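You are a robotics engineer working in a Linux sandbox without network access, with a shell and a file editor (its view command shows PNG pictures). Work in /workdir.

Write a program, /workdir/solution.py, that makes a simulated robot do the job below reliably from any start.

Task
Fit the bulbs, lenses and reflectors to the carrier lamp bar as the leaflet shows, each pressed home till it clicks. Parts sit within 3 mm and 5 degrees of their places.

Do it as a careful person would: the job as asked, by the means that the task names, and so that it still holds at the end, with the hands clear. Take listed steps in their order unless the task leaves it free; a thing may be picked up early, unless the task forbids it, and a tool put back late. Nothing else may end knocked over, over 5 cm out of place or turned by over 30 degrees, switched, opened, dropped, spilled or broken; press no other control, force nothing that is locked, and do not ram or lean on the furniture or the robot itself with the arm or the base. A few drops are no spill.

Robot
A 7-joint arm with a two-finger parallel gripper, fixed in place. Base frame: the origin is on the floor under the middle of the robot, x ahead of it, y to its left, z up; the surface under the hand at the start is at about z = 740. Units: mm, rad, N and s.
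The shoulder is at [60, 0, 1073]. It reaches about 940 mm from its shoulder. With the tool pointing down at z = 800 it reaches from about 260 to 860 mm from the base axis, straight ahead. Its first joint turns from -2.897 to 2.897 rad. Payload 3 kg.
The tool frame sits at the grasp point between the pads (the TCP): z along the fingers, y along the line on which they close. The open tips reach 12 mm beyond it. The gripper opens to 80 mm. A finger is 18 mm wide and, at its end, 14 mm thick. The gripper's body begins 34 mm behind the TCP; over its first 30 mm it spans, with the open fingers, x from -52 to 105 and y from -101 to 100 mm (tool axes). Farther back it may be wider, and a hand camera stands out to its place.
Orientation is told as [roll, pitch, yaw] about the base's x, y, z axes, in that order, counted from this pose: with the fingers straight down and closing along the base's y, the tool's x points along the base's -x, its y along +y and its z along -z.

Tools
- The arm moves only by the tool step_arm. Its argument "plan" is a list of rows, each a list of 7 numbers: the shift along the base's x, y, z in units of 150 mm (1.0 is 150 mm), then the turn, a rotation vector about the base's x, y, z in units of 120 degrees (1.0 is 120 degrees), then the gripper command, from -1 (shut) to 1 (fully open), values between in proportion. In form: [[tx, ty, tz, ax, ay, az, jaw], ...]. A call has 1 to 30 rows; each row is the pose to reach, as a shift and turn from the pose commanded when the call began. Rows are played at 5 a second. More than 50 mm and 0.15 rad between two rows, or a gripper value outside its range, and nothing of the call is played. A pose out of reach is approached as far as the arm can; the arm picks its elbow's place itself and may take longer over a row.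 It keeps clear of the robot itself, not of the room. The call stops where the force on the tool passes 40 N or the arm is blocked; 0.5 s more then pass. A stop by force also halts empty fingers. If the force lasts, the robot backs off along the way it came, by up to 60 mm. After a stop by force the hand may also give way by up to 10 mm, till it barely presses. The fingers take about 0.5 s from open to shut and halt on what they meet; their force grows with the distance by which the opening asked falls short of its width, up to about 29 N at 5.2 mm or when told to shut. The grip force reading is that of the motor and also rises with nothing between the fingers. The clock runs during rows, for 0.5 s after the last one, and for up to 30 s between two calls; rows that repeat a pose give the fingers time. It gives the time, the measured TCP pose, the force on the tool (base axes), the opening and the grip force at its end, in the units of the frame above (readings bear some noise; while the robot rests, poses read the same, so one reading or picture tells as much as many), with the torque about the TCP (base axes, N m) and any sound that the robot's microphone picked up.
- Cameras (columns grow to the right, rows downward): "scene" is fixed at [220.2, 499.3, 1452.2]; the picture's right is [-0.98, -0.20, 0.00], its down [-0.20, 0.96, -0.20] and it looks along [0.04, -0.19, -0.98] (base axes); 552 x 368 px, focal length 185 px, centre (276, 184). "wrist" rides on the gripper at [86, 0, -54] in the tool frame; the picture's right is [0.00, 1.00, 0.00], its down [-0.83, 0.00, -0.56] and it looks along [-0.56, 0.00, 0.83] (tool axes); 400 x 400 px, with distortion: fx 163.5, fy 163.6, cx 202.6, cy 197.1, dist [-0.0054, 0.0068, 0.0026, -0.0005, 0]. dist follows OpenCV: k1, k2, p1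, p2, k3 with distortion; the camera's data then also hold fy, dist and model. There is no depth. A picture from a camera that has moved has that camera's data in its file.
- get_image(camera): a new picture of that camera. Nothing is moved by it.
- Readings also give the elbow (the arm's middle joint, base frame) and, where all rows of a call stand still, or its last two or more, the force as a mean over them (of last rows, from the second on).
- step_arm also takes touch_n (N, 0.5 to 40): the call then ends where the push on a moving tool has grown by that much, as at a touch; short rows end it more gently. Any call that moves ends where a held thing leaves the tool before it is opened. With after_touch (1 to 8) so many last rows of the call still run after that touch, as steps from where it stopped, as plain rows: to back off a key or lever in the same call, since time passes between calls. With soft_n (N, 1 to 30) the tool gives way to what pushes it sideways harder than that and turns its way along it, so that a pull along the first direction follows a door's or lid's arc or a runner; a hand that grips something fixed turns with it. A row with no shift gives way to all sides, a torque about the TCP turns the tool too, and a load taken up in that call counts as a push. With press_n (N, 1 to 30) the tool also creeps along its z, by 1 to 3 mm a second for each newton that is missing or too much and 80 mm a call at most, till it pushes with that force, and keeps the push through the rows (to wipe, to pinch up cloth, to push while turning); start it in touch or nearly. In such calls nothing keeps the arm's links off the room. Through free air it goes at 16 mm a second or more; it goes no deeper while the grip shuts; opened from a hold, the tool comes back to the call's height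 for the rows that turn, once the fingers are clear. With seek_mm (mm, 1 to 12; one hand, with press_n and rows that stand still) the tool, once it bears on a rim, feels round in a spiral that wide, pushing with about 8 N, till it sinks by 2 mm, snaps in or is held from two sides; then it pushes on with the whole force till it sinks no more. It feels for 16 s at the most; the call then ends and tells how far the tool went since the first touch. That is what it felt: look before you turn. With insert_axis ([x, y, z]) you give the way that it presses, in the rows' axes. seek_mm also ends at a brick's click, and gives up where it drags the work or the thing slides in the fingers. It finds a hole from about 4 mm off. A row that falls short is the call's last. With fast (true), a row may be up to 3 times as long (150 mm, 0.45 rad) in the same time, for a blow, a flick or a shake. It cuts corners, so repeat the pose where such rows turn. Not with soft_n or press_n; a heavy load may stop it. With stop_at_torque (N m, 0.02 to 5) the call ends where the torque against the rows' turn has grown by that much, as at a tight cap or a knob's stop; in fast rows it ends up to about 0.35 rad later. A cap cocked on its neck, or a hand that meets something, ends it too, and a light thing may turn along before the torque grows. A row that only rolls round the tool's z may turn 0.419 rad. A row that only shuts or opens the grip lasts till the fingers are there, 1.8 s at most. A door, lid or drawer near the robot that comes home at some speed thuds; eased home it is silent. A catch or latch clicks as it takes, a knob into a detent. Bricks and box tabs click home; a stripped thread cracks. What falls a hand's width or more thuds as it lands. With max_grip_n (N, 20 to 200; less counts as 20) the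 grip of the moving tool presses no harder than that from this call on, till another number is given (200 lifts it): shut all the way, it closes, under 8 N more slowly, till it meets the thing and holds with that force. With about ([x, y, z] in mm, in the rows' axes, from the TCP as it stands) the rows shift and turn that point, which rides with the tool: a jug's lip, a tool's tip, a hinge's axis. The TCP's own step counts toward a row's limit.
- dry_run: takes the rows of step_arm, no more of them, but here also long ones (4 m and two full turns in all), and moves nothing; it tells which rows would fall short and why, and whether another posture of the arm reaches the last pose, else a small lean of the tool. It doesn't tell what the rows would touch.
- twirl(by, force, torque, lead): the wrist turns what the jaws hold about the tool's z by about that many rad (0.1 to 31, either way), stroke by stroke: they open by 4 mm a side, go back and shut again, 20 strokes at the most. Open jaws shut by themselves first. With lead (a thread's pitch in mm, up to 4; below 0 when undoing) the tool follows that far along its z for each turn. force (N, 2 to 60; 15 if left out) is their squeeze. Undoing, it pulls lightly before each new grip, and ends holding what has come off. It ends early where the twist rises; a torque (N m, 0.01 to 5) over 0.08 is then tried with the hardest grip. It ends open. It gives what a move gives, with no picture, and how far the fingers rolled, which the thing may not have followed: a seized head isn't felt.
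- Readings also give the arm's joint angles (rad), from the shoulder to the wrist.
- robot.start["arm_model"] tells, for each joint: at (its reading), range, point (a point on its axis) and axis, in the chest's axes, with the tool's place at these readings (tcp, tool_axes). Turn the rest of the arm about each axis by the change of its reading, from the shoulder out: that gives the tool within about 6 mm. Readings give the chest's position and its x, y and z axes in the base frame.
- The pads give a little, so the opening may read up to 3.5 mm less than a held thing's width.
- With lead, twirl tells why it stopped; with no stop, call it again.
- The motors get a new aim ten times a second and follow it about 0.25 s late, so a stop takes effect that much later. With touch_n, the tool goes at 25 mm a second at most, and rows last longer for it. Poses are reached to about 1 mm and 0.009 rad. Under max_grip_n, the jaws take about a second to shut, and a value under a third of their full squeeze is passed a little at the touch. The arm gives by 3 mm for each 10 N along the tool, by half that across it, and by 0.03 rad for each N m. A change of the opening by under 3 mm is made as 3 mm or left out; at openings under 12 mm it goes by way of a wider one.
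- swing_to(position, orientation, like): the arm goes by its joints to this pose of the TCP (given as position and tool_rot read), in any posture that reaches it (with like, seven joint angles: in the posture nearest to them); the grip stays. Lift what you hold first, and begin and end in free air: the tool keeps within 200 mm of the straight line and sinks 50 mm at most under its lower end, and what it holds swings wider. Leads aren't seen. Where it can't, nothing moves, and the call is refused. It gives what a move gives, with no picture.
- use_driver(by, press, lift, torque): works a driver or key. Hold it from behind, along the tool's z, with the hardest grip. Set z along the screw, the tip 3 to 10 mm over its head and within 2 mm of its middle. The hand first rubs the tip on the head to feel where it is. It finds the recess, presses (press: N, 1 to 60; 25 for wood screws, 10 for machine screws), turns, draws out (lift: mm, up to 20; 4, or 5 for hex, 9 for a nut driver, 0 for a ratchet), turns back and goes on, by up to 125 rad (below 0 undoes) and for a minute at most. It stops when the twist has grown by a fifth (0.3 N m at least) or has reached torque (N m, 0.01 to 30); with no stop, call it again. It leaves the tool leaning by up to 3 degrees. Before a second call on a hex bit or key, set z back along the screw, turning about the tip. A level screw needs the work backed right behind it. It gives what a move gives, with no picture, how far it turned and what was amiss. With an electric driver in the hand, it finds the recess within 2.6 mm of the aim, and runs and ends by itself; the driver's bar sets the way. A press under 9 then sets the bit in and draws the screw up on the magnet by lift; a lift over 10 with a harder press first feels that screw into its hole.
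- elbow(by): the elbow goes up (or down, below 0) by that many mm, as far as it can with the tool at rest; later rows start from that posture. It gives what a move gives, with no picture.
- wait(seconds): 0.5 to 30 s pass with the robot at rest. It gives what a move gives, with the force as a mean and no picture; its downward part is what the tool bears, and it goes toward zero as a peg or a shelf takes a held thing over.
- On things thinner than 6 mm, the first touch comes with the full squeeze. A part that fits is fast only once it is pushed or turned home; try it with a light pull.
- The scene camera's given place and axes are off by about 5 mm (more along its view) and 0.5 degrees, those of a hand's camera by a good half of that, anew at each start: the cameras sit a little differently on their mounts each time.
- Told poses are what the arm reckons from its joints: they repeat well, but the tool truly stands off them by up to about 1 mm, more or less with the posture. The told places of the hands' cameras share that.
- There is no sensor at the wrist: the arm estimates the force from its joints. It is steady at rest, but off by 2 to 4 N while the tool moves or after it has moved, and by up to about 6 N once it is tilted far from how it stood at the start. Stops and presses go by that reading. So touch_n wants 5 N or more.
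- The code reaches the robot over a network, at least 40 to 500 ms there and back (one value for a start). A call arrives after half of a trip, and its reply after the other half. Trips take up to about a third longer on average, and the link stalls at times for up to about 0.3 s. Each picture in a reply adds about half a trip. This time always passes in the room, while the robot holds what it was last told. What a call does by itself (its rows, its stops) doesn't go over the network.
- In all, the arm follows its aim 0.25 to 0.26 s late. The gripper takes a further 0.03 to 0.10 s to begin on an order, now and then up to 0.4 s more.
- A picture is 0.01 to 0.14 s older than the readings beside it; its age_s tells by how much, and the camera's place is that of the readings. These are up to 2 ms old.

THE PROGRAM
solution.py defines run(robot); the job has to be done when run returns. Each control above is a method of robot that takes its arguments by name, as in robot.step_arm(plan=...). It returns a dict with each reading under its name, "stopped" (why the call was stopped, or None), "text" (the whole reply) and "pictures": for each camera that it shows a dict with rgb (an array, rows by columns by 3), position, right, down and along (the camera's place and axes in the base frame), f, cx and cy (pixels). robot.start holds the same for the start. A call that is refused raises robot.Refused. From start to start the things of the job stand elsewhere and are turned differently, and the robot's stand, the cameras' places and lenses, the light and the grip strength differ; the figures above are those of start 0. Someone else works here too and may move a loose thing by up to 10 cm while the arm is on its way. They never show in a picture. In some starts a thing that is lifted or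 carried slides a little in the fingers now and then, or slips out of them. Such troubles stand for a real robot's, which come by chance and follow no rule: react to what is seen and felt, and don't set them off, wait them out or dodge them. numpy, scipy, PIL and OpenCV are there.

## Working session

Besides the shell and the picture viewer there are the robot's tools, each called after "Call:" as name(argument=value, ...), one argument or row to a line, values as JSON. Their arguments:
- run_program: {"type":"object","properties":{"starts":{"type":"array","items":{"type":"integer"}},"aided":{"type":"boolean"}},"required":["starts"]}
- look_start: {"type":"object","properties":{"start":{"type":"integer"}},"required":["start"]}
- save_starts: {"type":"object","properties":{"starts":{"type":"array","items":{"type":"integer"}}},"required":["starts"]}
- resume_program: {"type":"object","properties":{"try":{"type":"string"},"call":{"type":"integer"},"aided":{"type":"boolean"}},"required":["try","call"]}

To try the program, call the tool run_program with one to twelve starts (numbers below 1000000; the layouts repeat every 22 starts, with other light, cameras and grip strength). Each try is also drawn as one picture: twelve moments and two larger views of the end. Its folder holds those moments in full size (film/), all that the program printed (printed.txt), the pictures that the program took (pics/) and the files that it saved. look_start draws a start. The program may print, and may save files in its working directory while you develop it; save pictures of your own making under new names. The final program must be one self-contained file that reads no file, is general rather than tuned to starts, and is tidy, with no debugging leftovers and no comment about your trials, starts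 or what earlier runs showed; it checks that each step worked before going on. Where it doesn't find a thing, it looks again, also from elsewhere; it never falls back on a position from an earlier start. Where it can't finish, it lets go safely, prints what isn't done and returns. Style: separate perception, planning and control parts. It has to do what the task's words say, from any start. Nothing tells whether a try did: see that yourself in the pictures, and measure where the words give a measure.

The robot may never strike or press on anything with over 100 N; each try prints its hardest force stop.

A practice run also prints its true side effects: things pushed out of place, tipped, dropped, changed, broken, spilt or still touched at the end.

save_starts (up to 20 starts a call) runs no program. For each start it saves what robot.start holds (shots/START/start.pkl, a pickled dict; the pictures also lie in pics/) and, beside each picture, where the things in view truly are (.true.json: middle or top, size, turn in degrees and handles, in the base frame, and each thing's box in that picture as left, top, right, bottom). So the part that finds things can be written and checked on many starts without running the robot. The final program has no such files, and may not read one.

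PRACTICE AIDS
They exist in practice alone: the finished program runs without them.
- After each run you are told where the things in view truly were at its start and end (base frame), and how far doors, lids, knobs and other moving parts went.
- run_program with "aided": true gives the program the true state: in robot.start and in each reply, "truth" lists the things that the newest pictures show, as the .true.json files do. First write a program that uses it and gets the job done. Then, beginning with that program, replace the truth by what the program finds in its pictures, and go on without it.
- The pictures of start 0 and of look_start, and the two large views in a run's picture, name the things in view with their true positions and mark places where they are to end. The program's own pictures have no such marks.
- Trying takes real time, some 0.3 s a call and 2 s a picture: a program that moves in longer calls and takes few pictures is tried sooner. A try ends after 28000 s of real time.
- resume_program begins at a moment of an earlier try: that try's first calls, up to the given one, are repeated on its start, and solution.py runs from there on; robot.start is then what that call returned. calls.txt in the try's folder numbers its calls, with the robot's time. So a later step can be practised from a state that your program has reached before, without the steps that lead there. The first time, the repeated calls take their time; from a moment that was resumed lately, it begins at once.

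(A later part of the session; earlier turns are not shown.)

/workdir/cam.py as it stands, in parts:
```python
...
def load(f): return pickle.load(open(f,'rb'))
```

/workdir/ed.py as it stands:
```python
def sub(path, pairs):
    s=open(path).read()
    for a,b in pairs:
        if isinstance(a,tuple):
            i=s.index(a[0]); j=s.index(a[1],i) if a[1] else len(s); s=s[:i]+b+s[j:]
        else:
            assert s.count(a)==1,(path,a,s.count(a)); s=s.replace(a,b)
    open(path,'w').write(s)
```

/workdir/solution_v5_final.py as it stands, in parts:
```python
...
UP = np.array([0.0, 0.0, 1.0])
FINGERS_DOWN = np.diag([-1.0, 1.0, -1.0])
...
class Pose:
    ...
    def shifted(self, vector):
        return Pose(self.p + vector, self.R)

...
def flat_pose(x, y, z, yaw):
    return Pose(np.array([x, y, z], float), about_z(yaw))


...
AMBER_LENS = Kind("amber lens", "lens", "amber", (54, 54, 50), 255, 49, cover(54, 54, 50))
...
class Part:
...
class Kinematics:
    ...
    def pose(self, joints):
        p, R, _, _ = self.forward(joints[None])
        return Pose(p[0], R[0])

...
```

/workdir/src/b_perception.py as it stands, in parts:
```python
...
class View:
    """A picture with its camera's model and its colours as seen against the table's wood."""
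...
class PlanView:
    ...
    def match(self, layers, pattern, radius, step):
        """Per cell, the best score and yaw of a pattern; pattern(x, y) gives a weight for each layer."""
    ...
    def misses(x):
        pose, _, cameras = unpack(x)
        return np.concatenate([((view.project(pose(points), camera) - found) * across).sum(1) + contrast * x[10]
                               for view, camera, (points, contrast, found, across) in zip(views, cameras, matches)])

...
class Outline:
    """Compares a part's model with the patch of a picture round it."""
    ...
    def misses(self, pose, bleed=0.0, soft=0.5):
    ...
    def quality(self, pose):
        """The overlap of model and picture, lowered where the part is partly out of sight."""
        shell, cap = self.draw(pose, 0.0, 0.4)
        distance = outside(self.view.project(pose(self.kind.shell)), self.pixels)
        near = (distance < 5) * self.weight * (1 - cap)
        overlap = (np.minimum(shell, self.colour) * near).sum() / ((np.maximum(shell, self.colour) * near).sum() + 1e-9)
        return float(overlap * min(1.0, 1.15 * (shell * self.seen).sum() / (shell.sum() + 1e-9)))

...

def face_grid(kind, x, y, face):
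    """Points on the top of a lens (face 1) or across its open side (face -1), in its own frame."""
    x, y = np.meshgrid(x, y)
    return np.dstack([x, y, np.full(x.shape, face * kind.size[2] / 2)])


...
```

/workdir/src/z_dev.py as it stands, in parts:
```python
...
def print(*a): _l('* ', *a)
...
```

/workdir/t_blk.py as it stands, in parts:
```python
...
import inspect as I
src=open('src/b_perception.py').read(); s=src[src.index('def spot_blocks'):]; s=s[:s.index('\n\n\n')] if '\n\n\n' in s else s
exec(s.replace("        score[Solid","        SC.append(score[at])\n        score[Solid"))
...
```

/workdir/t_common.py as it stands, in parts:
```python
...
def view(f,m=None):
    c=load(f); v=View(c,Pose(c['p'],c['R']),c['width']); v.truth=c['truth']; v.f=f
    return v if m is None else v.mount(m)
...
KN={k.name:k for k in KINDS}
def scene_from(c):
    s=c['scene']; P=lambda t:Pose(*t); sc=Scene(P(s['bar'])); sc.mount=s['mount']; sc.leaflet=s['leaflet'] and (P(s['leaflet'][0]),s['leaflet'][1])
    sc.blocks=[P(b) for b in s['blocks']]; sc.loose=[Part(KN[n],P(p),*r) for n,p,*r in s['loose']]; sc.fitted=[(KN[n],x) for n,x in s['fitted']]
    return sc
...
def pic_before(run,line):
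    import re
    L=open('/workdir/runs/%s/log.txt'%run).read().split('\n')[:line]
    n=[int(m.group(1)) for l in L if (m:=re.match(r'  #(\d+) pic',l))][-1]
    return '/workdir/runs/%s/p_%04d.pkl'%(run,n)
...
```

```bash
cd /workdir && sed -n 678,712p runs/029_start133/log.txt | sed 's/ q \[.*\]//' | cut -c1-150; ls runs/033_start164/pics; python - <<'E'
import pickle,glob
d=pickle.load(open('shots/0/start.pkl','rb')); print(d['pictures']['wrist'].keys())
E
cat runs/031_start164/pics/432_wrist.json | head -c 700
```

```text
= bar [397.1, 495.1] 136.24 [] 2
> fit red lens 1
> search red lens
> inspect ('red lens', [100.4, 512.3, 766.0], 68, 'q0.97')
> travel ('cost 0.0', [105.7, 579.9, 830.4], 'z', [-0.02, -0.27, -0.96], 80.0)
  #454 747s swing dq 0.02  p [106.3, 579.9, 829.8] F [-1.7, -0.6, -0.8] w 80.0  
  #456 pic
= inspect True red lens [99.7, 512.1, 766.0] q0.97 None
> take ('red lens', [99.7, 512.1, 766.0], 68, 'q0.97') ('cost 0.0', [99.7, 512.1, 777.0], 'z', [0.0, 0.0, -1.0], 78)
> travel ('cost 0.0', [99.7, 512.1, 777.0], 'z', [0.0, 0.0, -1.0], 78)
  #457 751s swing dq 0.05  p [99.6, 512.7, 845.0] F [-1.0, 0.7, -0.6] w 80.0  
  #458 752s step_ by [0.0, 0.0, 0.0]  p [99.7, 512.8, 845.0] F [-1.0, 0.6, -0.6] w 80.0  
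  #460 pic
  #461 757s step_ by [0.0, -0.7, -64.0] {'touch_n': 7.0} p [99.5, 511.7, 780.3] F [-1.7, -0.4, 0.1] w 80.0  
  #462 758s step_ by [0.2, 0.4, 0.7]  p [99.8, 511.8, 781.8] F [-1.8, 1.0, -0.4] w 80.0  
  #463 759s step_ by [-0.1, 0.3, -0.8]  p [99.8, 512.0, 780.9] F [-1.7, 0.9, -0.5] w 80.0  
  #464 760s step_ by [-0.1, 0.1, -3.9]  p [99.9, 512.6, 777.2] F [-2.6, 0.3, -0.3] w 80.0  
  #465 762s step_ by [0.0, 0.0, 0.0]  p [100.0, 512.7, 777.1] F [-2.4, 1.0, -0.2] w 54.0  
  #466 763s step_ by [0.0, 0.0, 70.3]  p [99.6, 511.8, 847.0] F [-2.4, -0.8, -1.5] w 52.8  
> travel ('cost 0.0', [271.0, 615.9, 801.1], 'z', [0.0, 0.0, -1.0], 62)
  #467 765s swing dq 0.07  p [178.0, 570.7, 883.9] F [-0.9, -0.3, -1.6] w 52.8  
  #468 767s swing dq 0.04  p [271.6, 616.2, 868.2] F [-2.6, 0.1, -0.9] w 52.8  
> insert [271.0, 615.9, 801.1]
  #469 770s step_ by [-0.6, -0.3, -49.1] {'touch_n': 7.0} p [270.7, 616.2, 824.9] F [-1.8, 0.5, 0.1] w 52.8 stopped in row 10: the force on the tool c
  #470 771s step_ by [0.3, -0.3, -5.8] {'touch_n': 7.0} p [270.7, 616.4, 824.9] F [-1.9, 1.0, 1.0] w 52.8 stopped in row 2: the force on the tool chan
  #471 772s step_ by [0.3, -0.5, -5.8]  p [270.9, 616.8, 824.7] F [-2.9, -0.3, 9.8] w 52.8  
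  #472 773s step_ by [0.1, -0.9, -5.6]  p [271.0, 616.4, 823.4] F [-2.8, -3.7, 17.2] w 52.8  {'heard': 'snap'}
> feel_down [271.0, 615.9, 801.1] 4.0
  #473 775s step_ by [-0.0, -0.5, -26.3] {'touch_n': 9.0} p [270.9, 616.4, 823.4] F [-0.6, 2.3, -0.8] w 52.8 stopped in row 6: the force on the tool c
= felt 22.3
= insert red lens off [-0.1, 0.5, 22.3]
  #474 776s step_ by [0.0, 0.0, 0.0]  p [270.5, 614.8, 822.8] F [-1.6, -1.1, -0.1] w 62.0  
  #475 777s step_ by [0.0, 0.0, 26.0]  p [270.2, 614.5, 849.2] F [-1.7, -2.0, -1.8] w 62.0  
> confirm red lens 1
> check_bar
444_wrist.json
444_wrist.png
dict_keys(['position', 'right', 'down', 'along', 'f', 'cx', 'cy', 'fy', 'dist', 'model', 'age_s', 'rgb'])
{"position": [649.2, 235.9, 897.3], "right": [-0.7956, 0.6058, -0.0037], "down": [0.4996, 0.6596, 0.5616], "along": [0.3427, 0.4448, -0.8274], "f": 163.5, "cx": 202.6, "cy": 197.1, "fy": 163.6, "dist": [-0.0054, 0.0068, 0.0026, -0.0005, 0], "model": "radial", "age_s": 0.07}
```

```bash
cd /workdir && export OMP_NUM_THREADS=1 OPENBLAS_NUM_THREADS=1; python - <<'E'
from ed import sub
sub('src/b_perception.py',[
("def face_grid(kind, x, y, face):",'''def sag_of(view, part):
    """How far a held lens hangs under the pose in which it was gripped."""
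    outline = Outline(view, part.kind, part.pose, ~view.free, 30)
    return min(range(0, 29, 2), key=lambda sag: np.square(outline.misses(part.pose.shifted(-sag * UP))).sum())


def face_grid(kind, x, y, face):'''),
])
E
cat > t_sag.py <<'E'
from t_common import *
import re
from PIL import Image
from multiprocessing import Pool
def one(d):
    out=[]; L=open(d+'/log.txt').read().split('\n')
    for i,l in enumerate(L):
        if re.match(r'= held \w+ \w+ lens',l):
            try: f=pic_before(d[5:],i+1); c=load(f); sc=scene_from(c); n,P,w=c['scene']['load']
            except Exception as e: continue
            v=view(f,sc.mount); p=Part(KN[n],v.hand@Pose(*P))
            T=[t for t in c['truth'] or [] if n in t['name']]
            if not T: continue
            t=min(T,key=lambda t:np.linalg.norm(t['centre']-p.pose.p)); s=sag_of(v,p)
            q=Outline(v,p.kind,p.pose,~v.free,30).quality(p.pose.shifted(-s*UP))
            out.append((d[5:],i+1,l.split()[2],n,round(p.pose.R[2,2],2),round(p.pose.p[2]-t['centre'][2],1),t['tilt'],s,round(q,2)))
    return out
if __name__=='__main__':
    R=sum(Pool(2).map(one,[d for d in sorted(glob.glob('runs/0[12]*')) if d[5:8]>='016' and glob.glob(d+'/log.txt')]),[])
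    pickle.dump(R,open('/tmp/sag.pkl','wb'))
    U=[r for r in R if r[4]>.99]; print(len(R),len(U),'err',np.percentile([r[7]-r[5] for r in U],[0,1,5,50,95,99,100]),'q',np.percentile([r[8] for r in U],[0,1,5,50]))
    for r in R:
        if r[7]>6 or abs(r[5])>7: print(r)
    for run,pos,rot in (('032_start164',[700.2,303.2,845.9],[0,-.002,.921]),('033_start164',[684.8,155.7,856.7],[.002,-.009,1.569])):
        f=glob.glob('runs/%s/pics/4*_wrist.json'%run)[0]; c=json.load(open(f)); c['rgb']=np.array(Image.open(f[:-4]+'png').convert('RGB'))
        H=Pose(np.array(pos),Rotation.from_euler('xyz',rot).as_matrix()@FINGERS_DOWN); v=View(c,H,52.8)
        p=Part(AMBER_LENS,flat_pose(*(H.p-11*UP),rot[2])); s=sag_of(v,p); print(run,s,Outline(v,p.kind,p.pose,~v.free,30).quality(p.pose.shifted(-s*UP)))
E
timeout 560 python t_sag.py; for x in 029_start131:700 030_start152:718; do sed -n "$((${x#*:}-4)),$((${x#*:}+1))p" runs/${x%:*}/log.txt | sed 's/ q \[.*\]//' | cut -c1-150; done
```

```text
560 468 err [-1.5   -0.8   -0.4   14.85  27.9   28.999 30.   ] q [0.33   0.4335 0.6    0.88  ]
('016_start51', 595, 'lifted', 'amber lens', np.float64(1.0), np.float64(-0.5), 0, 22, 0.95)
('016_start51', 599, 'moved', 'amber lens', np.float64(1.0), np.float64(-0.2), 0, 24, 0.88)
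('016_start51', 646, 'lifted', 'red lens', np.float64(1.0), np.float64(-0.3), 0, 28, 0.4)
('016_start51', 651, 'moved', 'red lens', np.float64(1.0), np.float64(-0.4), 0, 28, 0.55)
('016_start51', 746, 'lifted', 'amber lens', np.float64(1.0), np.float64(0.2), 0, 16, 0.93)
('016_start51', 750, 'moved', 'amber lens', np.float64(1.0), np.float64(-0.1), 0, 12, 0.96)
('016_start51', 810, 'lifted', 'red lens', np.float64(1.0), np.float64(-0.3), 0, 20, 0.78)
('016_start51', 815, 'moved', 'red lens', np.float64(1.0), np.float64(-0.2), 0, 16, 0.85)
('016_start54', 606, 'lifted', 'amber lens', np.float64(1.0), np.float64(-0.5), 0, 18, 0.92)
('016_start54', 610, 'moved', 'amber lens', np.float64(1.0), np.float64(-0.6), 0, 16, 0.97)
('016_start54', 812, 'lifted', 'amber lens', np.float64(1.0), np.float64(-0.4), 0, 14, 0.98)
('016_start54', 817, 'moved', 'amber lens', np.float64(1.0), np.float64(-0.1), 0, 24, 0.96)
('016_start54', 864, 'lifted', 'red lens', np.float64(1.0), np.float64(-0.6), 0, 24, 0.83)
('016_start54', 868, 'moved', 'red lens', np.float64(1.0), np.float64(0.2), 0, 26, 0.9)
('017_start55', 441, 'lifted', 'amber lens', np.float64(1.0), np.float64(0.2), 0, 14, 0.95)
('017_start55', 446, 'moved', 'amber lens', np.float64(1.0), np.float64(0.8), 1, 16, 0.95)
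('017_start55', 487, 'lifted', 'red lens', np.float64(1.0), np.float64(0.5), 0, 20, 0.91)
('017_start55', 630, 'lifted', 'red lens', np.float64(1.0), np.float64(0.6), 0, 20, 0.9)
('017_start55', 635, 'moved', 'red lens', np.float64(1.0), np.float64(0.7), 0, 24, 0.87)
('017_start56', 614, 'lifted', 'amber lens', np.float64(1.0), np.float64(0.2), 0, 20, 0.95)
('017_start56', 618, 'moved', 'amber lens', np.float64(1.0), np.float64(0.3), 0, 16, 0.96)
('017_start56', 660, 'lifted', 'red lens', np.float64(1.0), np.float64(-0.2), 0, 24, 0.7)
('017_start56', 665, 'moved', 'red lens', np.float64(1.0), np.float64(-0.0), 1, 28, 0.71)
('017_start56', 758, 'lifted', 'amber lens', np.float64(1.0), np.float64(0.3), 0, 14, 0.91)
('017_start56', 763, 'moved', 'amber lens', np.float64(1.0), np.float64(-0.3), 0, 16, 0.93)
('017_start56', 838, 'lifted', 'red lens', np.float64(1.0), np.float64(-0.4), 0, 20, 0.83)
('017_start58', 557, 'lifted', 'amber lens', np.float64(1.0), np.float64(-0.9), 1, 28, 0.33)
('017_start58', 592, 'moved', 'amber lens', np.float64(1.0), np.float64(-0.4), 1, 14, 0.97)
('017_start58', 636, 'moved', 'red lens', np.float64(1.0), np.float64(-0.3), 0, 26, 0.87)
('017_start58', 794, 'moved', 'amber lens', np.float64(1.0), np.float64(0.2), 0, 12, 0.92)
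('017_start58', 836, 'lifted', 'red lens', np.float64(1.0), np.float64(0.0), 0, 18, 0.78)
('017_start58', 841, 'moved', 'red lens', np.float64(1.0), np.float64(0.0), 0, 10, 0.81)
('017_start59', 518, 'lifted', 'amber lens', np.float64(1.0), np.float64(-0.1), 0, 8, 0.92)
('017_start59', 522, 'moved', 'amber lens', np.float64(1.0), np.float64(0.2), 0, 18, 0.94)
('017_start59', 567, 'moved', 'red lens', np.float64(1.0), np.float64(0.3), 1, 26, 0.83)
('017_start59', 662, 'lifted', 'amber lens', np.float64(1.0), np.float64(-0.6), 0, 18, 0.96)
('017_start59', 666, 'moved', 'amber lens', np.float64(1.0), np.float64(0.1), 0, 20, 0.97)
('017_start59', 708, 'lifted', 'red lens', np.float64(1.0), np.float64(-0.4), 0, 26, 0.92)
('017_start59', 712, 'moved', 'red lens', np.float64(1.0), np.float64(0.3), 0, 22, 0.93)
('017_start60', 505, 'lifted', 'amber lens', np.float64(1.0), np.float64(0.0), 0, 12, 0.92)
('017_start60', 509, 'moved', 'amber lens', np.float64(1.0), np.float64(-0.5), 1, 14, 0.97)
('017_start60', 555, 'lifted', 'red lens', np.float64(1.0), np.float64(-0.7), 0, 24, 0.82)
('017_start60', 693, 'lifted', 'amber lens', np.float64(1.0), np.float64(-0.8), 0, 12, 0.95)
('017_start60', 697, 'moved', 'amber lens', np.float64(1.0), np.float64(-0.6), 0, 12, 0.96)
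('017_start60', 744, 'lifted', 'red lens', np.float64(1.0), np.float64(-0.8), 0, 20, 0.75)
('017_start62', 524, 'lifted', 'amber lens', np.float64(1.0), np.float64(-0.7), 1, 10, 0.92)
('017_start62', 528, 'moved', 'amber lens', np.float64(1.0), np.float64(-0.0), 1, 12, 0.96)
('017_start62', 602, 'lifted', 'red lens', np.float64(1.0), np.float64(-0.0), 0, 22, 0.87)
('017_start62', 701, 'lifted', 'amber lens', np.float64(1.0), np.float64(-0.5), 0, 18, 0.95)
('017_start62', 705, 'moved', 'amber lens', np.float64(1.0), np.float64(0.1), 0, 16, 0.96)
('017_start62', 749, 'lifted', 'red lens', np.float64(1.0), np.float64(-0.0), 0, 24, 0.82)
('017_start63', 608, 'moved', 'amber lens', np.float64(1.0), np.float64(-0.0), 0, 14, 0.97)
('017_start63', 656, 'moved', 'red lens', np.float64(1.0), np.float64(-0.0), 1, 20, 0.85)
('017_start63', 790, 'lifted', 'amber lens', np.float64(1.0), np.float64(0.6), 0, 12, 0.95)
('017_start63', 795, 'moved', 'amber lens', np.float64(1.0), np.float64(0.7), 0, 10, 0.86)
('017_start63', 840, 'lifted', 'red lens', np.float64(1.0), np.float64(-0.3), 0, 20, 0.83)
('017_start64', 643, 'lifted', 'amber lens', np.float64(1.0), np.float64(0.2), 0, 22, 0.95)
('017_start64', 647, 'moved', 'amber lens', np.float64(1.0), np.float64(-0.9), 0, 20, 0.92)
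('017_start64', 689, 'lifted', 'red lens', np.float64(1.0), np.float64(-0.2), 0, 24, 0.71)
('017_start64', 694, 'moved', 'red lens', np.float64(1.0), np.float64(-0.5), 0, 28, 0.63)
('017_start64', 787, 'lifted', 'amber lens', np.float64(1.0), np.float64(-0.3), 0, 12, 0.97)
('017_start64', 791, 'moved', 'amber lens', np.float64(1.0), np.float64(-0.2), 1, 18, 0.97)
('017_start64', 831, 'lifted', 'red lens', np.float64(1.0), np.float64(-0.0), 0, 16, 0.89)
('017_start64', 836, 'moved', 'red lens', np.float64(1.0), np.float64(-0.6), 0, 20, 0.91)
('017_start65', 598, 'lifted', 'amber lens', np.float64(1.0), np.float64(-0.5), 0, 18, 0.95)
('017_start65', 602, 'moved', 'amber lens', np.float64(1.0), np.float64(-0.3), 1, 24, 0.92)
('017_start65', 644, 'lifted', 'red lens', np.float64(1.0), np.float64(-0.0), 0, 28, 0.4)
('017_start65', 649, 'moved', 'red lens', np.float64(1.0), np.float64(-0.2), 1, 24, 0.79)
('017_start65', 744, 'lifted', 'amber lens', np.float64(1.0), np.float64(-0.6), 0, 8, 0.95)
('017_start65', 748, 'moved', 'amber lens', np.float64(1.0), np.float64(-0.6), 0, 12, 0.97)
('017_start65', 786, 'lifted', 'red lens', np.float64(1.0), np.float64(-0.6), 0, 22, 0.87)
('018_start57', 444, 'lifted', 'amber lens', np.float64(1.0), np.float64(0.0), 0, 8, 0.95)
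('018_start57', 448, 'moved', 'amber lens', np.float64(1.0), np.float64(-0.3), 0, 14, 0.96)
('018_start57', 490, 'lifted', 'red lens', np.float64(1.0), np.float64(-0.1), 0, 18, 0.78)
('018_start57', 592, 'lifted', 'amber lens', np.float64(1.0), np.float64(-0.4), 0, 14, 0.96)
('018_start57', 663, 'lifted', 'red lens', np.float64(1.0), np.float64(0.2), 0, 20, 0.85)
('018_start57', 667, 'moved', 'red lens', np.float64(1.0), np.float64(-0.2), 0, 12, 0.81)
('018_start66', 667, 'lifted', 'amber lens', np.float64(1.0), np.float64(-0.2), 0, 20, 0.88)
('018_start66', 672, 'moved', 'amber lens', np.float64(1.0), np.float64(-0.9), 0, 24, 0.81)
('018_start66', 703, 'moved', 'amber lens', np.float64(1.0), np.float64(-0.1), 1, 16, 0.93)
('018_start66', 748, 'lifted', 'red lens', np.float64(1.0), np.float64(-0.4), 0, 14, 0.86)
('018_start66', 753, 'moved', 'red lens', np.float64(1.0), np.float64(0.0), 0, 28, 0.56)
('018_start66', 850, 'lifted', 'amber lens', np.float64(1.0), np.float64(-0.7), 0, 26, 0.65)
('018_start66', 854, 'moved', 'amber lens', np.float64(1.0), np.float64(-0.2), 0, 16, 0.95)
('018_start66', 897, 'lifted', 'red lens', np.float64(1.0), np.float64(-0.1), 0, 22, 0.92)
('018_start66', 901, 'moved', 'red lens', np.float64(1.0), np.float64(-0.2), 0, 24, 0.78)
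('018_start67', 727, 'lifted', 'red lens', np.float64(1.0), np.float64(-0.1), 0, 20, 0.86)
('018_start67', 732, 'moved', 'red lens', np.float64(1.0), np.float64(-0.3), 0, 16, 0.87)
('018_start67', 827, 'lifted', 'amber lens', np.float64(1.0), np.float64(-0.3), 0, 14, 0.94)
('018_start67', 831, 'moved', 'amber lens', np.float64(1.0), np.float64(0.0), 0, 24, 0.92)
('018_start67', 878, 'lifted', 'red lens', np.float64(1.0), np.float64(-0.5), 0, 24, 0.71)
('018_start67', 883, 'moved', 'red lens', np.float64(1.0), np.float64(-0.4), 0, 28, 0.68)
('018_start68', 529, 'lifted', 'amber lens', np.float64(1.0), np.float64(-0.6), 0, 24, 0.95)
('018_start68', 533, 'moved', 'amber lens', np.float64(1.0), np.float64(-0.6), 0, 22, 0.91)
('018_start68', 573, 'lifted', 'red lens', np.float64(1.0), np.float64(-0.9), 0, 20, 0.82)
('018_start68', 578, 'moved', 'red lens', np.float64(1.0), np.float64(-1.2), 0, 28, 0.59)
('018_start68', 714, 'lifted', 'amber lens', np.float64(1.0), np.float64(-0.5), 0, 12, 0.97)
('018_start68', 718, 'moved', 'amber lens', np.float64(1.0), np.float64(-0.5), 0, 16, 0.97)
('018_start68', 761, 'lifted', 'red lens', np.float64(1.0), np.float64(-1.0), 0, 20, 0.91)
('018_start68', 766, 'moved', 'red lens', np.float64(1.0), np.float64(-0.5), 0, 22, 0.89)
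('018_start69', 579, 'lifted', 'amber lens', np.float64(1.0), np.float64(-0.5), 0, 26, 0.94)
('018_start69', 583, 'moved', 'amber lens', np.float64(1.0), np.float64(0.0), 0, 14, 0.97)
('018_start69', 631, 'moved', 'red lens', np.float64(1.0), np.float64(-0.7), 0, 20, 0.86)
('018_start69', 760, 'lifted', 'amber lens', np.float64(1.0), np.float64(-0.1), 0, 12, 0.96)
('018_start69', 765, 'moved', 'amber lens', np.float64(1.0), np.float64(-0.2), 0, 22, 0.97)
('018_start70', 525, 'lifted', 'amber lens', np.float64(1.0), np.float64(0.8), 0, 20, 0.95)
('018_start70', 529, 'moved', 'amber lens', np.float64(1.0), np.float64(0.6), 0, 16, 0.97)
('018_start70', 572, 'lifted', 'red lens', np.float64(1.0), np.float64(1.1), 0, 16, 0.84)
('018_start70', 671, 'lifted', 'amber lens', np.float64(1.0), np.float64(0.1), 0, 12, 0.94)
('018_start70', 717, 'lifted', 'red lens', np.float64(1.0), np.float64(0.5), 0, 20, 0.89)
('018_start71', 559, 'lifted', 'amber lens', np.float64(1.0), np.float64(-0.7), 0, 10, 0.97)
('018_start71', 563, 'moved', 'amber lens', np.float64(1.0), np.float64(-0.8), 1, 10, 0.94)
('018_start71', 764, 'lifted', 'amber lens', np.float64(1.0), np.float64(-1.0), 0, 14, 0.89)
('018_start71', 768, 'moved', 'amber lens', np.float64(1.0), np.float64(-0.3), 0, 24, 0.96)
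('018_start72', 477, 'lifted', 'amber lens', np.float64(1.0), np.float64(-0.8), 0, 14, 0.95)
('018_start72', 481, 'moved', 'amber lens', np.float64(1.0), np.float64(-0.7), 0, 16, 0.95)
('018_start72', 521, 'lifted', 'red lens', np.float64(1.0), np.float64(-0.4), 0, 20, 0.61)
('018_start72', 720, 'lifted', 'amber lens', np.float64(1.0), np.float64(-0.8), 0, 16, 0.96)
('018_start72', 724, 'moved', 'amber lens', np.float64(1.0), np.float64(-0.4), 0, 22, 0.95)
('018_start72', 768, 'lifted', 'red lens', np.float64(1.0), np.float64(-0.5), 0, 22, 0.9)
('018_start74', 561, 'lifted', 'amber lens', np.float64(1.0), np.float64(0.4), 0, 24, 0.94)
('018_start74', 565, 'moved', 'amber lens', np.float64(1.0), np.float64(0.6), 0, 24, 0.95)
('018_start74', 754, 'lifted', 'amber lens', np.float64(1.0), np.float64(0.7), 0, 12, 0.96)
('018_start74', 758, 'moved', 'amber lens', np.float64(1.0), np.float64(0.5), 0, 24, 0.96)
('018_start74', 803, 'lifted', 'red lens', np.float64(1.0), np.float64(0.8), 0, 22, 0.8)
('018_start74', 808, 'moved', 'red lens', np.float64(1.0), np.float64(0.9), 1, 22, 0.88)
('018_start75', 579, 'lifted', 'amber lens', np.float64(1.0), np.float64(0.7), 0, 22, 0.93)
('018_start75', 583, 'moved', 'amber lens', np.float64(1.0), np.float64(0.3), 0, 14, 0.96)
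('018_start75', 628, 'lifted', 'red lens', np.float64(1.0), np.float64(0.5), 0, 24, 0.6)
('018_start75', 633, 'moved', 'red lens', np.float64(1.0), np.float64(0.5), 0, 22, 0.88)
('018_start75', 815, 'lifted', 'amber lens', np.float64(1.0), np.float64(0.5), 0, 28, 0.45)
('018_start75', 819, 'moved', 'amber lens', np.float64(1.0), np.float64(0.2), 0, 20, 0.96)
('018_start79', 452, 'lifted', 'amber lens', np.float64(1.0), np.float64(-0.5), 0, 12, 0.98)
('018_start79', 456, 'moved', 'amber lens', np.float64(1.0), np.float64(-0.1), 0, 14, 0.96)
('018_start79', 495, 'lifted', 'red lens', np.float64(1.0), np.float64(-0.6), 0, 18, 0.85)
('018_start79', 594, 'lifted', 'amber lens', np.float64(1.0), np.float64(0.2), 0, 16, 0.97)
('018_start79', 666, 'lifted', 'red lens', np.float64(1.0), np.float64(-0.6), 0, 22, 0.9)
('018_start79', 670, 'moved', 'red lens', np.float64(1.0), np.float64(-0.1), 0, 16, 0.86)
('018_start83', 522, 'lifted', 'amber lens', np.float64(1.0), np.float64(-0.0), 0, 14, 0.96)
('018_start83', 526, 'moved', 'amber lens', np.float64(1.0), np.float64(-0.5), 0, 14, 0.97)
('018_start83', 570, 'lifted', 'red lens', np.float64(1.0), np.float64(-1.2), 0, 22, 0.87)
('018_start83', 671, 'lifted', 'amber lens', np.float64(1.0), np.float64(-0.2), 0, 14, 0.94)
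('018_start83', 675, 'moved', 'amber lens', np.float64(1.0), np.float64(-0.0), 0, 18, 0.94)
('018_start83', 722, 'moved', 'red lens', np.float64(1.0), np.float64(-0.5), 0, 26, 0.87)
('019_start66', 64, 'moved', 'red lens', np.float64(1.0), np.float64(-0.4), 0, 22, 0.9)
('019_start68', 60, 'lifted', 'amber lens', np.float64(1.0), np.float64(-0.6), 0, 20, 0.95)
('019_start68', 64, 'moved', 'amber lens', np.float64(1.0), np.float64(-0.4), 1, 26, 0.91)
('019_start68', 103, 'lifted', 'red lens', np.float64(1.0), np.float64(-0.4), 0, 20, 0.8)
('019_start68', 108, 'moved', 'red lens', np.float64(1.0), np.float64(-0.6), 0, 28, 0.6)
('019_start68', 151, 'lifted', 'amber lens', np.float64(1.0), np.float64(-0.8), 0, 12, 0.97)
('019_start68', 155, 'moved', 'amber lens', np.float64(1.0), np.float64(-0.4), 0, 16, 0.96)
('019_start68', 192, 'lifted', 'red lens', np.float64(1.0), np.float64(-0.7), 0, 20, 0.83)
('019_start70', 56, 'lifted', 'amber lens', np.float64(1.0), np.float64(0.2), 0, 24, 0.94)
('019_start70', 60, 'moved', 'amber lens', np.float64(1.0), np.float64(0.9), 0, 16, 0.98)
('019_start70', 94, 'lifted', 'red lens', np.float64(1.0), np.float64(0.7), 0, 8, 0.84)
('019_start70', 174, 'lifted', 'amber lens', np.float64(1.0), np.float64(-0.1), 0, 10, 0.94)
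('019_start70', 178, 'moved', 'amber lens', np.float64(1.0), np.float64(0.4), 0, 10, 0.95)
('019_start70', 198, 'lifted', 'red lens', np.float64(1.0), np.float64(0.7), 0, 20, 0.86)
('019_start70', 203, 'moved', 'red lens', np.float64(1.0), np.float64(0.4), 0, 24, 0.82)
('019_start72', 50, 'lifted', 'amber lens', np.float64(1.0), np.float64(-1.0), 0, 14, 0.95)
('019_start72', 54, 'moved', 'amber lens', np.float64(1.0), np.float64(-1.1), 0, 18, 0.92)
('019_start72', 88, 'lifted', 'red lens', np.float64(1.0), np.float64(-1.1), 0, 20, 0.89)
('019_start72', 171, 'lifted', 'amber lens', np.float64(1.0), np.float64(-1.1), 0, 14, 0.88)
('019_start72', 176, 'moved', 'amber lens', np.float64(1.0), np.float64(-1.5), 0, 16, 0.87)
< truncated lines 166-197 >
....0), np.float64(0.4), 0, 26, 0.86)
('021_start70', 83, 'moved', 'red lens', np.float64(1.0), np.float64(0.4), 1, 26, 0.82)
('021_start70', 147, 'moved', 'red lens', np.float64(0.0), np.float64(-2.0), 82, 8, 0.9)
('021_start70', 194, 'lifted', 'red lens', np.float64(0.02), np.float64(-0.6), 90, 10, 0.88)
('021_start70', 249, 'lifted', 'red lens', np.float64(1.0), np.float64(0.7), 0, 28, 0.84)
('021_start70', 253, 'moved', 'red lens', np.float64(1.0), np.float64(0.6), 0, 28, 0.81)
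('021_start70', 458, 'lifted', 'amber lens', np.float64(1.0), np.float64(0.8), 0, 14, 0.94)
('021_start70', 462, 'moved', 'amber lens', np.float64(1.0), np.float64(0.5), 0, 12, 0.94)
('021_start70', 516, 'lifted', 'amber lens', np.float64(-0.01), np.float64(1.5), 91, 8, 0.84)
('021_start70', 575, 'lifted', 'amber lens', np.float64(1.0), np.float64(-0.0), 0, 14, 0.9)
('022_start47', 64, 'lifted', 'amber lens', np.float64(1.0), np.float64(-0.2), 0, 26, 0.88)
('022_start47', 68, 'moved', 'amber lens', np.float64(1.0), np.float64(-0.1), 0, 14, 0.92)
('022_start47', 171, 'lifted', 'amber lens', np.float64(0.0), np.float64(-0.2), 90, 20, 0.74)
('022_start47', 228, 'lifted', 'amber lens', np.float64(1.0), np.float64(-0.6), 0, 8, 0.88)
('022_start47', 232, 'moved', 'amber lens', np.float64(1.0), np.float64(-0.8), 1, 16, 0.97)
('022_start54', 66, 'lifted', 'amber lens', np.float64(1.0), np.float64(0.1), 0, 18, 0.92)
('022_start54', 70, 'moved', 'amber lens', np.float64(1.0), np.float64(-0.0), 1, 12, 0.95)
('022_start54', 179, 'moved', 'amber lens', np.float64(1.0), np.float64(-1.0), 1, 12, 0.96)
('022_start54', 231, 'lifted', 'amber lens', np.float64(1.0), np.float64(0.3), 0, 10, 0.89)
('022_start54', 235, 'moved', 'amber lens', np.float64(1.0), np.float64(0.3), 1, 14, 0.98)
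('022_start54', 386, 'lifted', 'red lens', np.float64(0.0), np.float64(0.3), 90, 10, 0.98)
('022_start54', 452, 'moved', 'red lens', np.float64(1.0), np.float64(-0.2), 0, 24, 0.86)
('022_start54', 666, 'lifted', 'red lens', np.float64(1.0), np.float64(0.7), 0, 24, 0.8)
('022_start54', 670, 'moved', 'red lens', np.float64(1.0), np.float64(0.2), 0, 22, 0.83)
('022_start54', 774, 'lifted', 'red lens', np.float64(-0.0), np.float64(0.0), 90, 12, 0.95)
('022_start54', 930, 'lifted', 'red lens', np.float64(1.0), np.float64(0.2), 0, 20, 0.86)
('022_start56', 235, 'lifted', 'red lens', np.float64(1.0), np.float64(0.1), 0, 26, 0.7)
('022_start56', 239, 'moved', 'red lens', np.float64(1.0), np.float64(0.1), 0, 22, 0.85)
('022_start56', 298, 'moved', 'red lens', np.float64(-0.0), np.float64(1.3), 90, 8, 0.92)
('022_start56', 630, 'moved', 'red lens', np.float64(-0.0), np.float64(0.7), 90, 24, 0.56)
('022_start56', 735, 'lifted', 'red lens', np.float64(1.0), np.float64(0.3), 0, 26, 0.66)
('022_start56', 739, 'moved', 'red lens', np.float64(1.0), np.float64(-0.2), 0, 28, 0.89)
('022_start56', 778, 'lifted', 'amber lens', np.float64(1.0), np.float64(-0.1), 0, 18, 0.94)
('022_start56', 783, 'moved', 'amber lens', np.float64(1.0), np.float64(-0.2), 0, 14, 0.94)
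('022_start56', 900, 'lifted', 'amber lens', np.float64(1.0), np.float64(0.1), 0, 18, 0.96)
('022_start56', 905, 'moved', 'amber lens', np.float64(1.0), np.float64(0.3), 1, 16, 0.98)
('022_start56', 947, 'lifted', 'red lens', np.float64(1.0), np.float64(0.3), 0, 20, 0.87)
('022_start56', 951, 'moved', 'red lens', np.float64(1.0), np.float64(0.0), 0, 24, 0.83)
('022_start56', 1019, 'moved', 'red lens', np.float64(0.0), np.float64(0.0), 90, 8, 0.94)
('022_start56', 1126, 'lifted', 'red lens', np.float64(1.0), np.float64(0.0), 0, 24, 0.67)
('022_start56', 1131, 'moved', 'red lens', np.float64(1.0), np.float64(0.7), 0, 26, 0.9)
('022_start57', 301, 'lifted', 'red lens', np.float64(1.0), np.float64(0.1), 0, 24, 0.76)
('022_start57', 305, 'moved', 'red lens', np.float64(1.0), np.float64(-0.2), 0, 26, 0.77)
('022_start57', 410, 'lifted', 'red lens', np.float64(-0.01), np.float64(0.1), 90, 18, 0.9)
('022_start57', 466, 'lifted', 'red lens', np.float64(1.0), np.float64(-0.4), 0, 18, 0.83)
('022_start57', 470, 'moved', 'red lens', np.float64(1.0), np.float64(-0.3), 0, 28, 0.71)
('022_start57', 513, 'lifted', 'amber lens', np.float64(1.0), np.float64(-0.2), 0, 10, 0.96)
('022_start57', 517, 'moved', 'amber lens', np.float64(1.0), np.float64(0.1), 0, 14, 0.95)
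('022_start57', 634, 'moved', 'amber lens', np.float64(1.0), np.float64(-1.0), 1, 16, 0.93)
('022_start57', 675, 'lifted', 'amber lens', np.float64(1.0), np.float64(-0.7), 0, 14, 0.95)
('022_start57', 679, 'moved', 'amber lens', np.float64(1.0), np.float64(-0.0), 0, 8, 0.93)
('022_start57', 846, 'lifted', 'amber lens', np.float64(1.0), np.float64(-0.5), 0, 14, 0.95)
('022_start58', 414, 'lifted', 'amber lens', np.float64(1.0), np.float64(-0.6), 0, 28, 0.36)
('022_start58', 530, 'lifted', 'amber lens', np.float64(1.0), np.float64(0.1), 0, 10, 0.95)
('022_start58', 534, 'moved', 'amber lens', np.float64(1.0), np.float64(0.1), 1, 18, 0.96)
('022_start58', 573, 'lifted', 'red lens', np.float64(1.0), np.float64(-0.1), 0, 18, 0.78)
('022_start58', 685, 'lifted', 'red lens', np.float64(0.0), np.float64(-0.1), 90, 12, 0.96)
('022_start58', 742, 'lifted', 'red lens', np.float64(1.0), np.float64(-0.0), 0, 20, 0.88)
('022_start58', 747, 'moved', 'red lens', np.float64(1.0), np.float64(-0.0), 0, 12, 0.82)
('022_start59', 66, 'lifted', 'red lens', np.float64(1.0), np.float64(0.1), 0, 28, 0.67)
('022_start59', 70, 'moved', 'red lens', np.float64(1.0), np.float64(0.4), 0, 20, 0.8)
('022_start59', 176, 'lifted', 'red lens', np.float64(-0.0), np.float64(0.9), 90, 10, 0.9)
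('022_start59', 232, 'lifted', 'red lens', np.float64(1.0), np.float64(0.3), 0, 28, 0.74)
('022_start59', 236, 'moved', 'red lens', np.float64(1.0), np.float64(0.4), 0, 28, 0.72)
('022_start59', 449, 'lifted', 'red lens', np.float64(1.0), np.float64(0.1), 0, 18, 0.76)
('022_start59', 453, 'moved', 'red lens', np.float64(1.0), np.float64(0.2), 0, 20, 0.85)
('022_start59', 513, 'moved', 'red lens', np.float64(1.0), np.float64(0.7), 0, 22, 0.83)
('022_start59', 566, 'lifted', 'red lens', np.float64(1.0), np.float64(-0.5), 0, 22, 0.81)
('022_start59', 571, 'moved', 'red lens', np.float64(1.0), np.float64(-0.1), 0, 20, 0.91)
('022_start59', 615, 'lifted', 'amber lens', np.float64(1.0), np.float64(0.3), 0, 18, 0.97)
('022_start59', 620, 'moved', 'amber lens', np.float64(1.0), np.float64(0.6), 0, 16, 0.94)
('022_start59', 671, 'lifted', 'amber lens', np.float64(-0.96), np.float64(1.3), 165, 28, 0.25)
('022_start59', 779, 'lifted', 'amber lens', np.float64(1.0), np.float64(0.5), 0, 8, 0.94)
('022_start59', 784, 'moved', 'amber lens', np.float64(1.0), np.float64(-0.5), 0, 10, 0.96)
('022_start60', 345, 'moved', 'red lens', np.float64(1.0), np.float64(-0.6), 0, 28, 0.7)
('022_start60', 506, 'lifted', 'red lens', np.float64(1.0), np.float64(-0.9), 1, 20, 0.88)
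('022_start60', 553, 'lifted', 'red lens', np.float64(1.0), np.float64(0.2), 0, 24, 0.83)
('022_start60', 557, 'moved', 'red lens', np.float64(1.0), np.float64(-0.6), 0, 28, 0.88)
('022_start60', 664, 'lifted', 'red lens', np.float64(0.0), np.float64(-0.2), 90, 8, 0.98)
('022_start60', 723, 'moved', 'red lens', np.float64(1.0), np.float64(-0.5), 0, 26, 0.89)
('022_start61', 64, 'lifted', 'amber lens', np.float64(1.0), np.float64(-0.4), 0, 8, 0.91)
('022_start61', 238, 'lifted', 'amber lens', np.float64(1.0), np.float64(-0.9), 0, 18, 0.92)
('022_start61', 242, 'moved', 'amber lens', np.float64(1.0), np.float64(-0.8), 0, 16, 0.93)
('022_start61', 405, 'lifted', 'amber lens', np.float64(1.0), np.float64(0.1), 0, 14, 0.96)
('022_start61', 409, 'moved', 'amber lens', np.float64(1.0), np.float64(-0.4), 0, 14, 0.96)
('022_start61', 462, 'lifted', 'amber lens', np.float64(-0.0), np.float64(0.1), 90, 8, 0.68)
('022_start61', 518, 'lifted', 'amber lens', np.float64(1.0), np.float64(-0.6), 0, 14, 0.96)
('022_start61', 522, 'moved', 'amber lens', np.float64(1.0), np.float64(-0.4), 0, 20, 0.96)
('022_start62', 65, 'lifted', 'amber lens', np.float64(1.0), np.float64(0.3), 0, 18, 0.94)
('022_start62', 69, 'moved', 'amber lens', np.float64(1.0), np.float64(0.0), 1, 16, 0.95)
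('022_start62', 237, 'moved', 'amber lens', np.float64(1.0), np.float64(0.6), 0, 18, 0.96)
('022_start62', 387, 'lifted', 'amber lens', np.float64(-0.0), np.float64(0.7), 90, 10, 0.83)
('022_start62', 448, 'moved', 'amber lens', np.float64(1.0), np.float64(0.3), 0, 12, 0.96)
('022_start62', 488, 'lifted', 'red lens', np.float64(1.0), np.float64(0.2), 1, 26, 0.84)
('022_start62', 493, 'moved', 'red lens', np.float64(1.0), np.float64(0.5), 0, 26, 0.89)
('022_start62', 602, 'lifted', 'red lens', np.float64(1.0), np.float64(-0.3), 0, 22, 0.82)
('022_start62', 607, 'moved', 'red lens', np.float64(1.0), np.float64(0.6), 1, 24, 0.87)
('022_start62', 713, 'lifted', 'red lens', np.float64(0.95), np.float64(2.6), 17, 28, 0.78)
('022_start62', 770, 'lifted', 'red lens', np.float64(1.0), np.float64(0.8), 0, 20, 0.8)
('022_start62', 775, 'moved', 'red lens', np.float64(1.0), np.float64(0.9), 0, 20, 0.92)
('022_start63', 75, 'lifted', 'red lens', np.float64(1.0), np.float64(0.6), 0, 22, 0.55)
('022_start63', 131, 'lifted', 'red lens', np.float64(0.33), np.float64(0.5), 68, 8, 0.95)
('022_start63', 194, 'moved', 'red lens', np.float64(1.0), np.float64(0.7), 0, 22, 0.86)
('022_start63', 410, 'lifted', 'red lens', np.float64(1.0), np.float64(0.8), 0, 20, 0.84)
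('022_start63', 414, 'moved', 'red lens', np.float64(1.0), np.float64(0.5), 0, 24, 0.86)
('022_start63', 577, 'lifted', 'red lens', np.float64(1.0), np.float64(0.4), 0, 22, 0.88)
('022_start63', 676, 'lifted', 'amber lens', np.float64(1.0), np.float64(0.1), 0, 8, 0.94)
('022_start63', 681, 'moved', 'amber lens', np.float64(1.0), np.float64(0.3), 0, 10, 0.94)
('022_start63', 734, 'lifted', 'amber lens', np.float64(1.0), np.float64(2.5), 0, 10, 0.91)
('022_start63', 740, 'moved', 'amber lens', np.float64(1.0), np.float64(2.2), 0, 20, 0.94)
('022_start63', 793, 'lifted', 'amber lens', np.float64(1.0), np.float64(0.4), 0, 16, 0.95)
('022_start63', 798, 'moved', 'amber lens', np.float64(1.0), np.float64(0.9), 0, 12, 0.95)
('022_start66', 233, 'lifted', 'amber lens', np.float64(1.0), np.float64(0.6), 0, 14, 0.89)
('022_start66', 238, 'moved', 'amber lens', np.float64(1.0), np.float64(0.5), 0, 12, 0.81)
('022_start66', 404, 'lifted', 'amber lens', np.float64(1.0), np.float64(0.1), 0, 12, 0.96)
('022_start66', 408, 'moved', 'amber lens', np.float64(1.0), np.float64(0.1), 0, 24, 0.93)
('022_start66', 773, 'lifted', 'red lens', np.float64(1.0), np.float64(0.6), 0, 22, 0.93)
('022_start66', 777, 'moved', 'red lens', np.float64(1.0), np.float64(-0.3), 0, 28, 0.48)
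('022_start66', 880, 'lifted', 'red lens', np.float64(-0.0), np.float64(0.9), 90, 28, 0.83)
('022_start66', 940, 'moved', 'red lens', np.float64(1.0), np.float64(0.3), 1, 18, 0.9)
('022_start68', 371, 'lifted', 'amber lens', np.float64(1.0), np.float64(-0.8), 0, 10, 0.96)
('022_start68', 375, 'moved', 'amber lens', np.float64(1.0), np.float64(-1.0), 0, 22, 0.94)
('022_start68', 431, 'moved', 'amber lens', np.float64(0.0), np.float64(-0.1), 90, 18, 0.32)
('022_start68', 485, 'moved', 'amber lens', np.float64(1.0), np.float64(0.9), 1, 10, 0.81)
('022_start68', 537, 'lifted', 'amber lens', np.float64(1.0), np.float64(-0.4), 0, 10, 0.94)
('022_start68', 541, 'moved', 'amber lens', np.float64(1.0), np.float64(-0.4), 0, 12, 0.95)
('022_start68', 583, 'lifted', 'red lens', np.float64(1.0), np.float64(-1.0), 0, 20, 0.92)
('022_start68', 588, 'moved', 'red lens', np.float64(1.0), np.float64(-1.0), 1, 24, 0.84)
('022_start68', 695, 'lifted', 'red lens', np.float64(0.01), np.float64(-1.0), 90, 10, 0.95)
('022_start68', 755, 'moved', 'red lens', np.float64(1.0), np.float64(-0.6), 0, 22, 0.86)
('022_start68', 797, 'lifted', 'red lens', np.float64(1.0), np.float64(-0.7), 0, 20, 0.83)
('022_start68', 801, 'moved', 'red lens', np.float64(1.0), np.float64(-0.8), 0, 28, 0.84)
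('022_start68', 969, 'lifted', 'red lens', np.float64(1.0), np.float64(-0.5), 0, 20, 0.53)
('022_start68', 973, 'moved', 'red lens', np.float64(1.0), np.float64(-1.2), 0, 28, 0.6)
('027_start122', 196, 'lifted', 'red lens', np.float64(1.0), np.float64(0.9), 0, 26, 0.69)
('027_start122', 201, 'moved', 'red lens', np.float64(1.0), np.float64(0.8), 1, 24, 0.86)
('027_start123', 101, 'lifted', 'amber lens', np.float64(1.0), np.float64(0.1), 0, 28, 0.79)
('027_start123', 105, 'moved', 'amber lens', np.float64(1.0), np.float64(-0.0), 0, 22, 0.97)
('027_start124', 75, 'lifted', 'amber lens', np.float64(1.0), np.float64(0.1), 0, 26, 0.73)
('027_start124', 79, 'moved', 'amber lens', np.float64(1.0), np.float64(0.0), 0, 22, 0.95)
('027_start128', 99, 'lifted', 'amber lens', np.float64(1.0), np.float64(-0.2), 0, 16, 0.95)
('027_start128', 225, 'lifted', 'red lens', np.float64(1.0), np.float64(0.3), 0, 18, 0.9)
('027_start128', 230, 'moved', 'red lens', np.float64(1.0), np.float64(-0.4), 0, 10, 0.78)
('027_start47', 98, 'lifted', 'amber lens', np.float64(1.0), np.float64(-0.2), 0, 14, 0.97)
('027_start47', 102, 'moved', 'amber lens', np.float64(1.0), np.float64(-0.9), 0, 20, 0.96)
('027_start47', 270, 'lifted', 'red lens', np.float64(1.0), np.float64(-0.4), 0, 22, 0.78)
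('027_start62', 99, 'lifted', 'amber lens', np.float64(1.0), np.float64(-1.1), 0, 12, 0.93)
('027_start79', 105, 'lifted', 'amber lens', np.float64(1.0), np.float64(-0.3), 0, 28, 0.85)
('027_start79', 109, 'moved', 'amber lens', np.float64(1.0), np.float64(0.2), 0, 22, 0.96)
('027_start79', 276, 'lifted', 'red lens', np.float64(1.0), np.float64(0.3), 0, 22, 0.89)
('027_start79', 281, 'moved', 'red lens', np.float64(1.0), np.float64(0.6), 1, 14, 0.84)
032_start164 26 0.9279171466561383
033_start164 12 0.8097409574793624
  #471 880s step_ by [0.2, -0.4, -64.3] {'touch_n': 7.0} p [733.8, 228.5, 780.4] F [-0.4, 0.0, 2.1] w 79.8  
  #472 882s step_ by [-0.4, -0.1, -4.2]  p [733.4, 227.7, 775.8] F [-1.3, 0.1, 2.2] w 79.8  
  #473 883s step_ by [-0.0, 0.7, 0.4]  p [732.7, 228.5, 775.9] F [-1.0, 1.1, 1.1] w 79.8  
  #474 885s step_ by [0.0, 0.0, 0.0]  p [732.9, 228.8, 775.9] F [-2.1, 1.1, 1.2] w 54.0  
  #475 886s step_ by [0.0, 0.0, 70.2]  p [733.0, 228.8, 827.4] F [-1.5, 1.1, -0.5] w 0.0 stopped in row 5: the held thing left the tool; the commanded
! TROUBLE in take the amber lens has slipped out of the fingers call 475
  #485 787s step_ by [0.5, 0.6, -0.0]  p [577.0, 50.5, 780.3] F [0.9, -1.8, 0.2] w 79.9  
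  #486 788s step_ by [-0.6, -0.1, -4.0]  p [575.8, 49.9, 776.7] F [0.4, -1.4, 1.2] w 79.9  
  #487 789s step_ by [0.6, 0.5, -0.4]  p [576.2, 51.0, 776.0] F [0.9, -1.5, 1.1] w 79.9  
  #488 791s step_ by [0.0, 0.0, 0.0]  p [576.7, 51.1, 776.0] F [0.8, -0.8, 0.4] w 54.0  
  #489 792s step_ by [0.0, 0.0, 70.2]  p [576.7, 50.7, 821.9] F [1.4, -2.4, -1.0] w 0.0 stopped in row 4: the held thing left the tool; the commanded 
! TROUBLE in take the red lens has slipped out of the fingers call 489
```

```bash
cd /workdir && md5sum solution.py solution_v5_final.py && wc -l src/*.py && cat build.sh && diff -r src src_v5 | head -120
```

```text
8e213013bea911c981f184323e6297a4  solution.py
8e213013bea911c981f184323e6297a4  solution_v5_final.py
   320 src/a_model.py
   731 src/b_perception.py
   516 src/c_planning.py
   240 src/d_control.py
   345 src/e_job.py
    77 src/z_dev.py
  2229 total
#!/bin/bash
# build.sh [final | extra files]
cd /workdir
if [ "$1" = final ]; then cat src/[a-e]_*.py > solution.py; else cat src/[a-e]_*.py src/z_dev.py "$@" > solution.py; fi
python -m py_compile solution.py && wc -l solution.py
python -u smoke.py
diff -r src/a_model.py src_v5/a_model.py
204c204
<     gap, x = opening / 2, FINGER_HALF_WIDTH
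---
>     gap = opening / 2
206c206
<     return [((-x, min(s * (gap + a), s * (gap + b)), z0), (x, max(s * (gap + a), s * (gap + b)), z1))
---
>     return [((-9, min(s * (gap + a), s * (gap + b)), z0), (9, max(s * (gap + a), s * (gap + b)), z1))
diff -r src/b_perception.py src_v5/b_perception.py
492,497d491
< def sag_of(view, part):
<     """How far a held lens hangs under the pose in which it was gripped."""
<     outline = Outline(view, part.kind, part.pose, ~view.free, 30)
<     return min(range(0, 29, 2), key=lambda sag: np.square(outline.misses(part.pose.shifted(-sag * UP))).sum())
< 
< 
```

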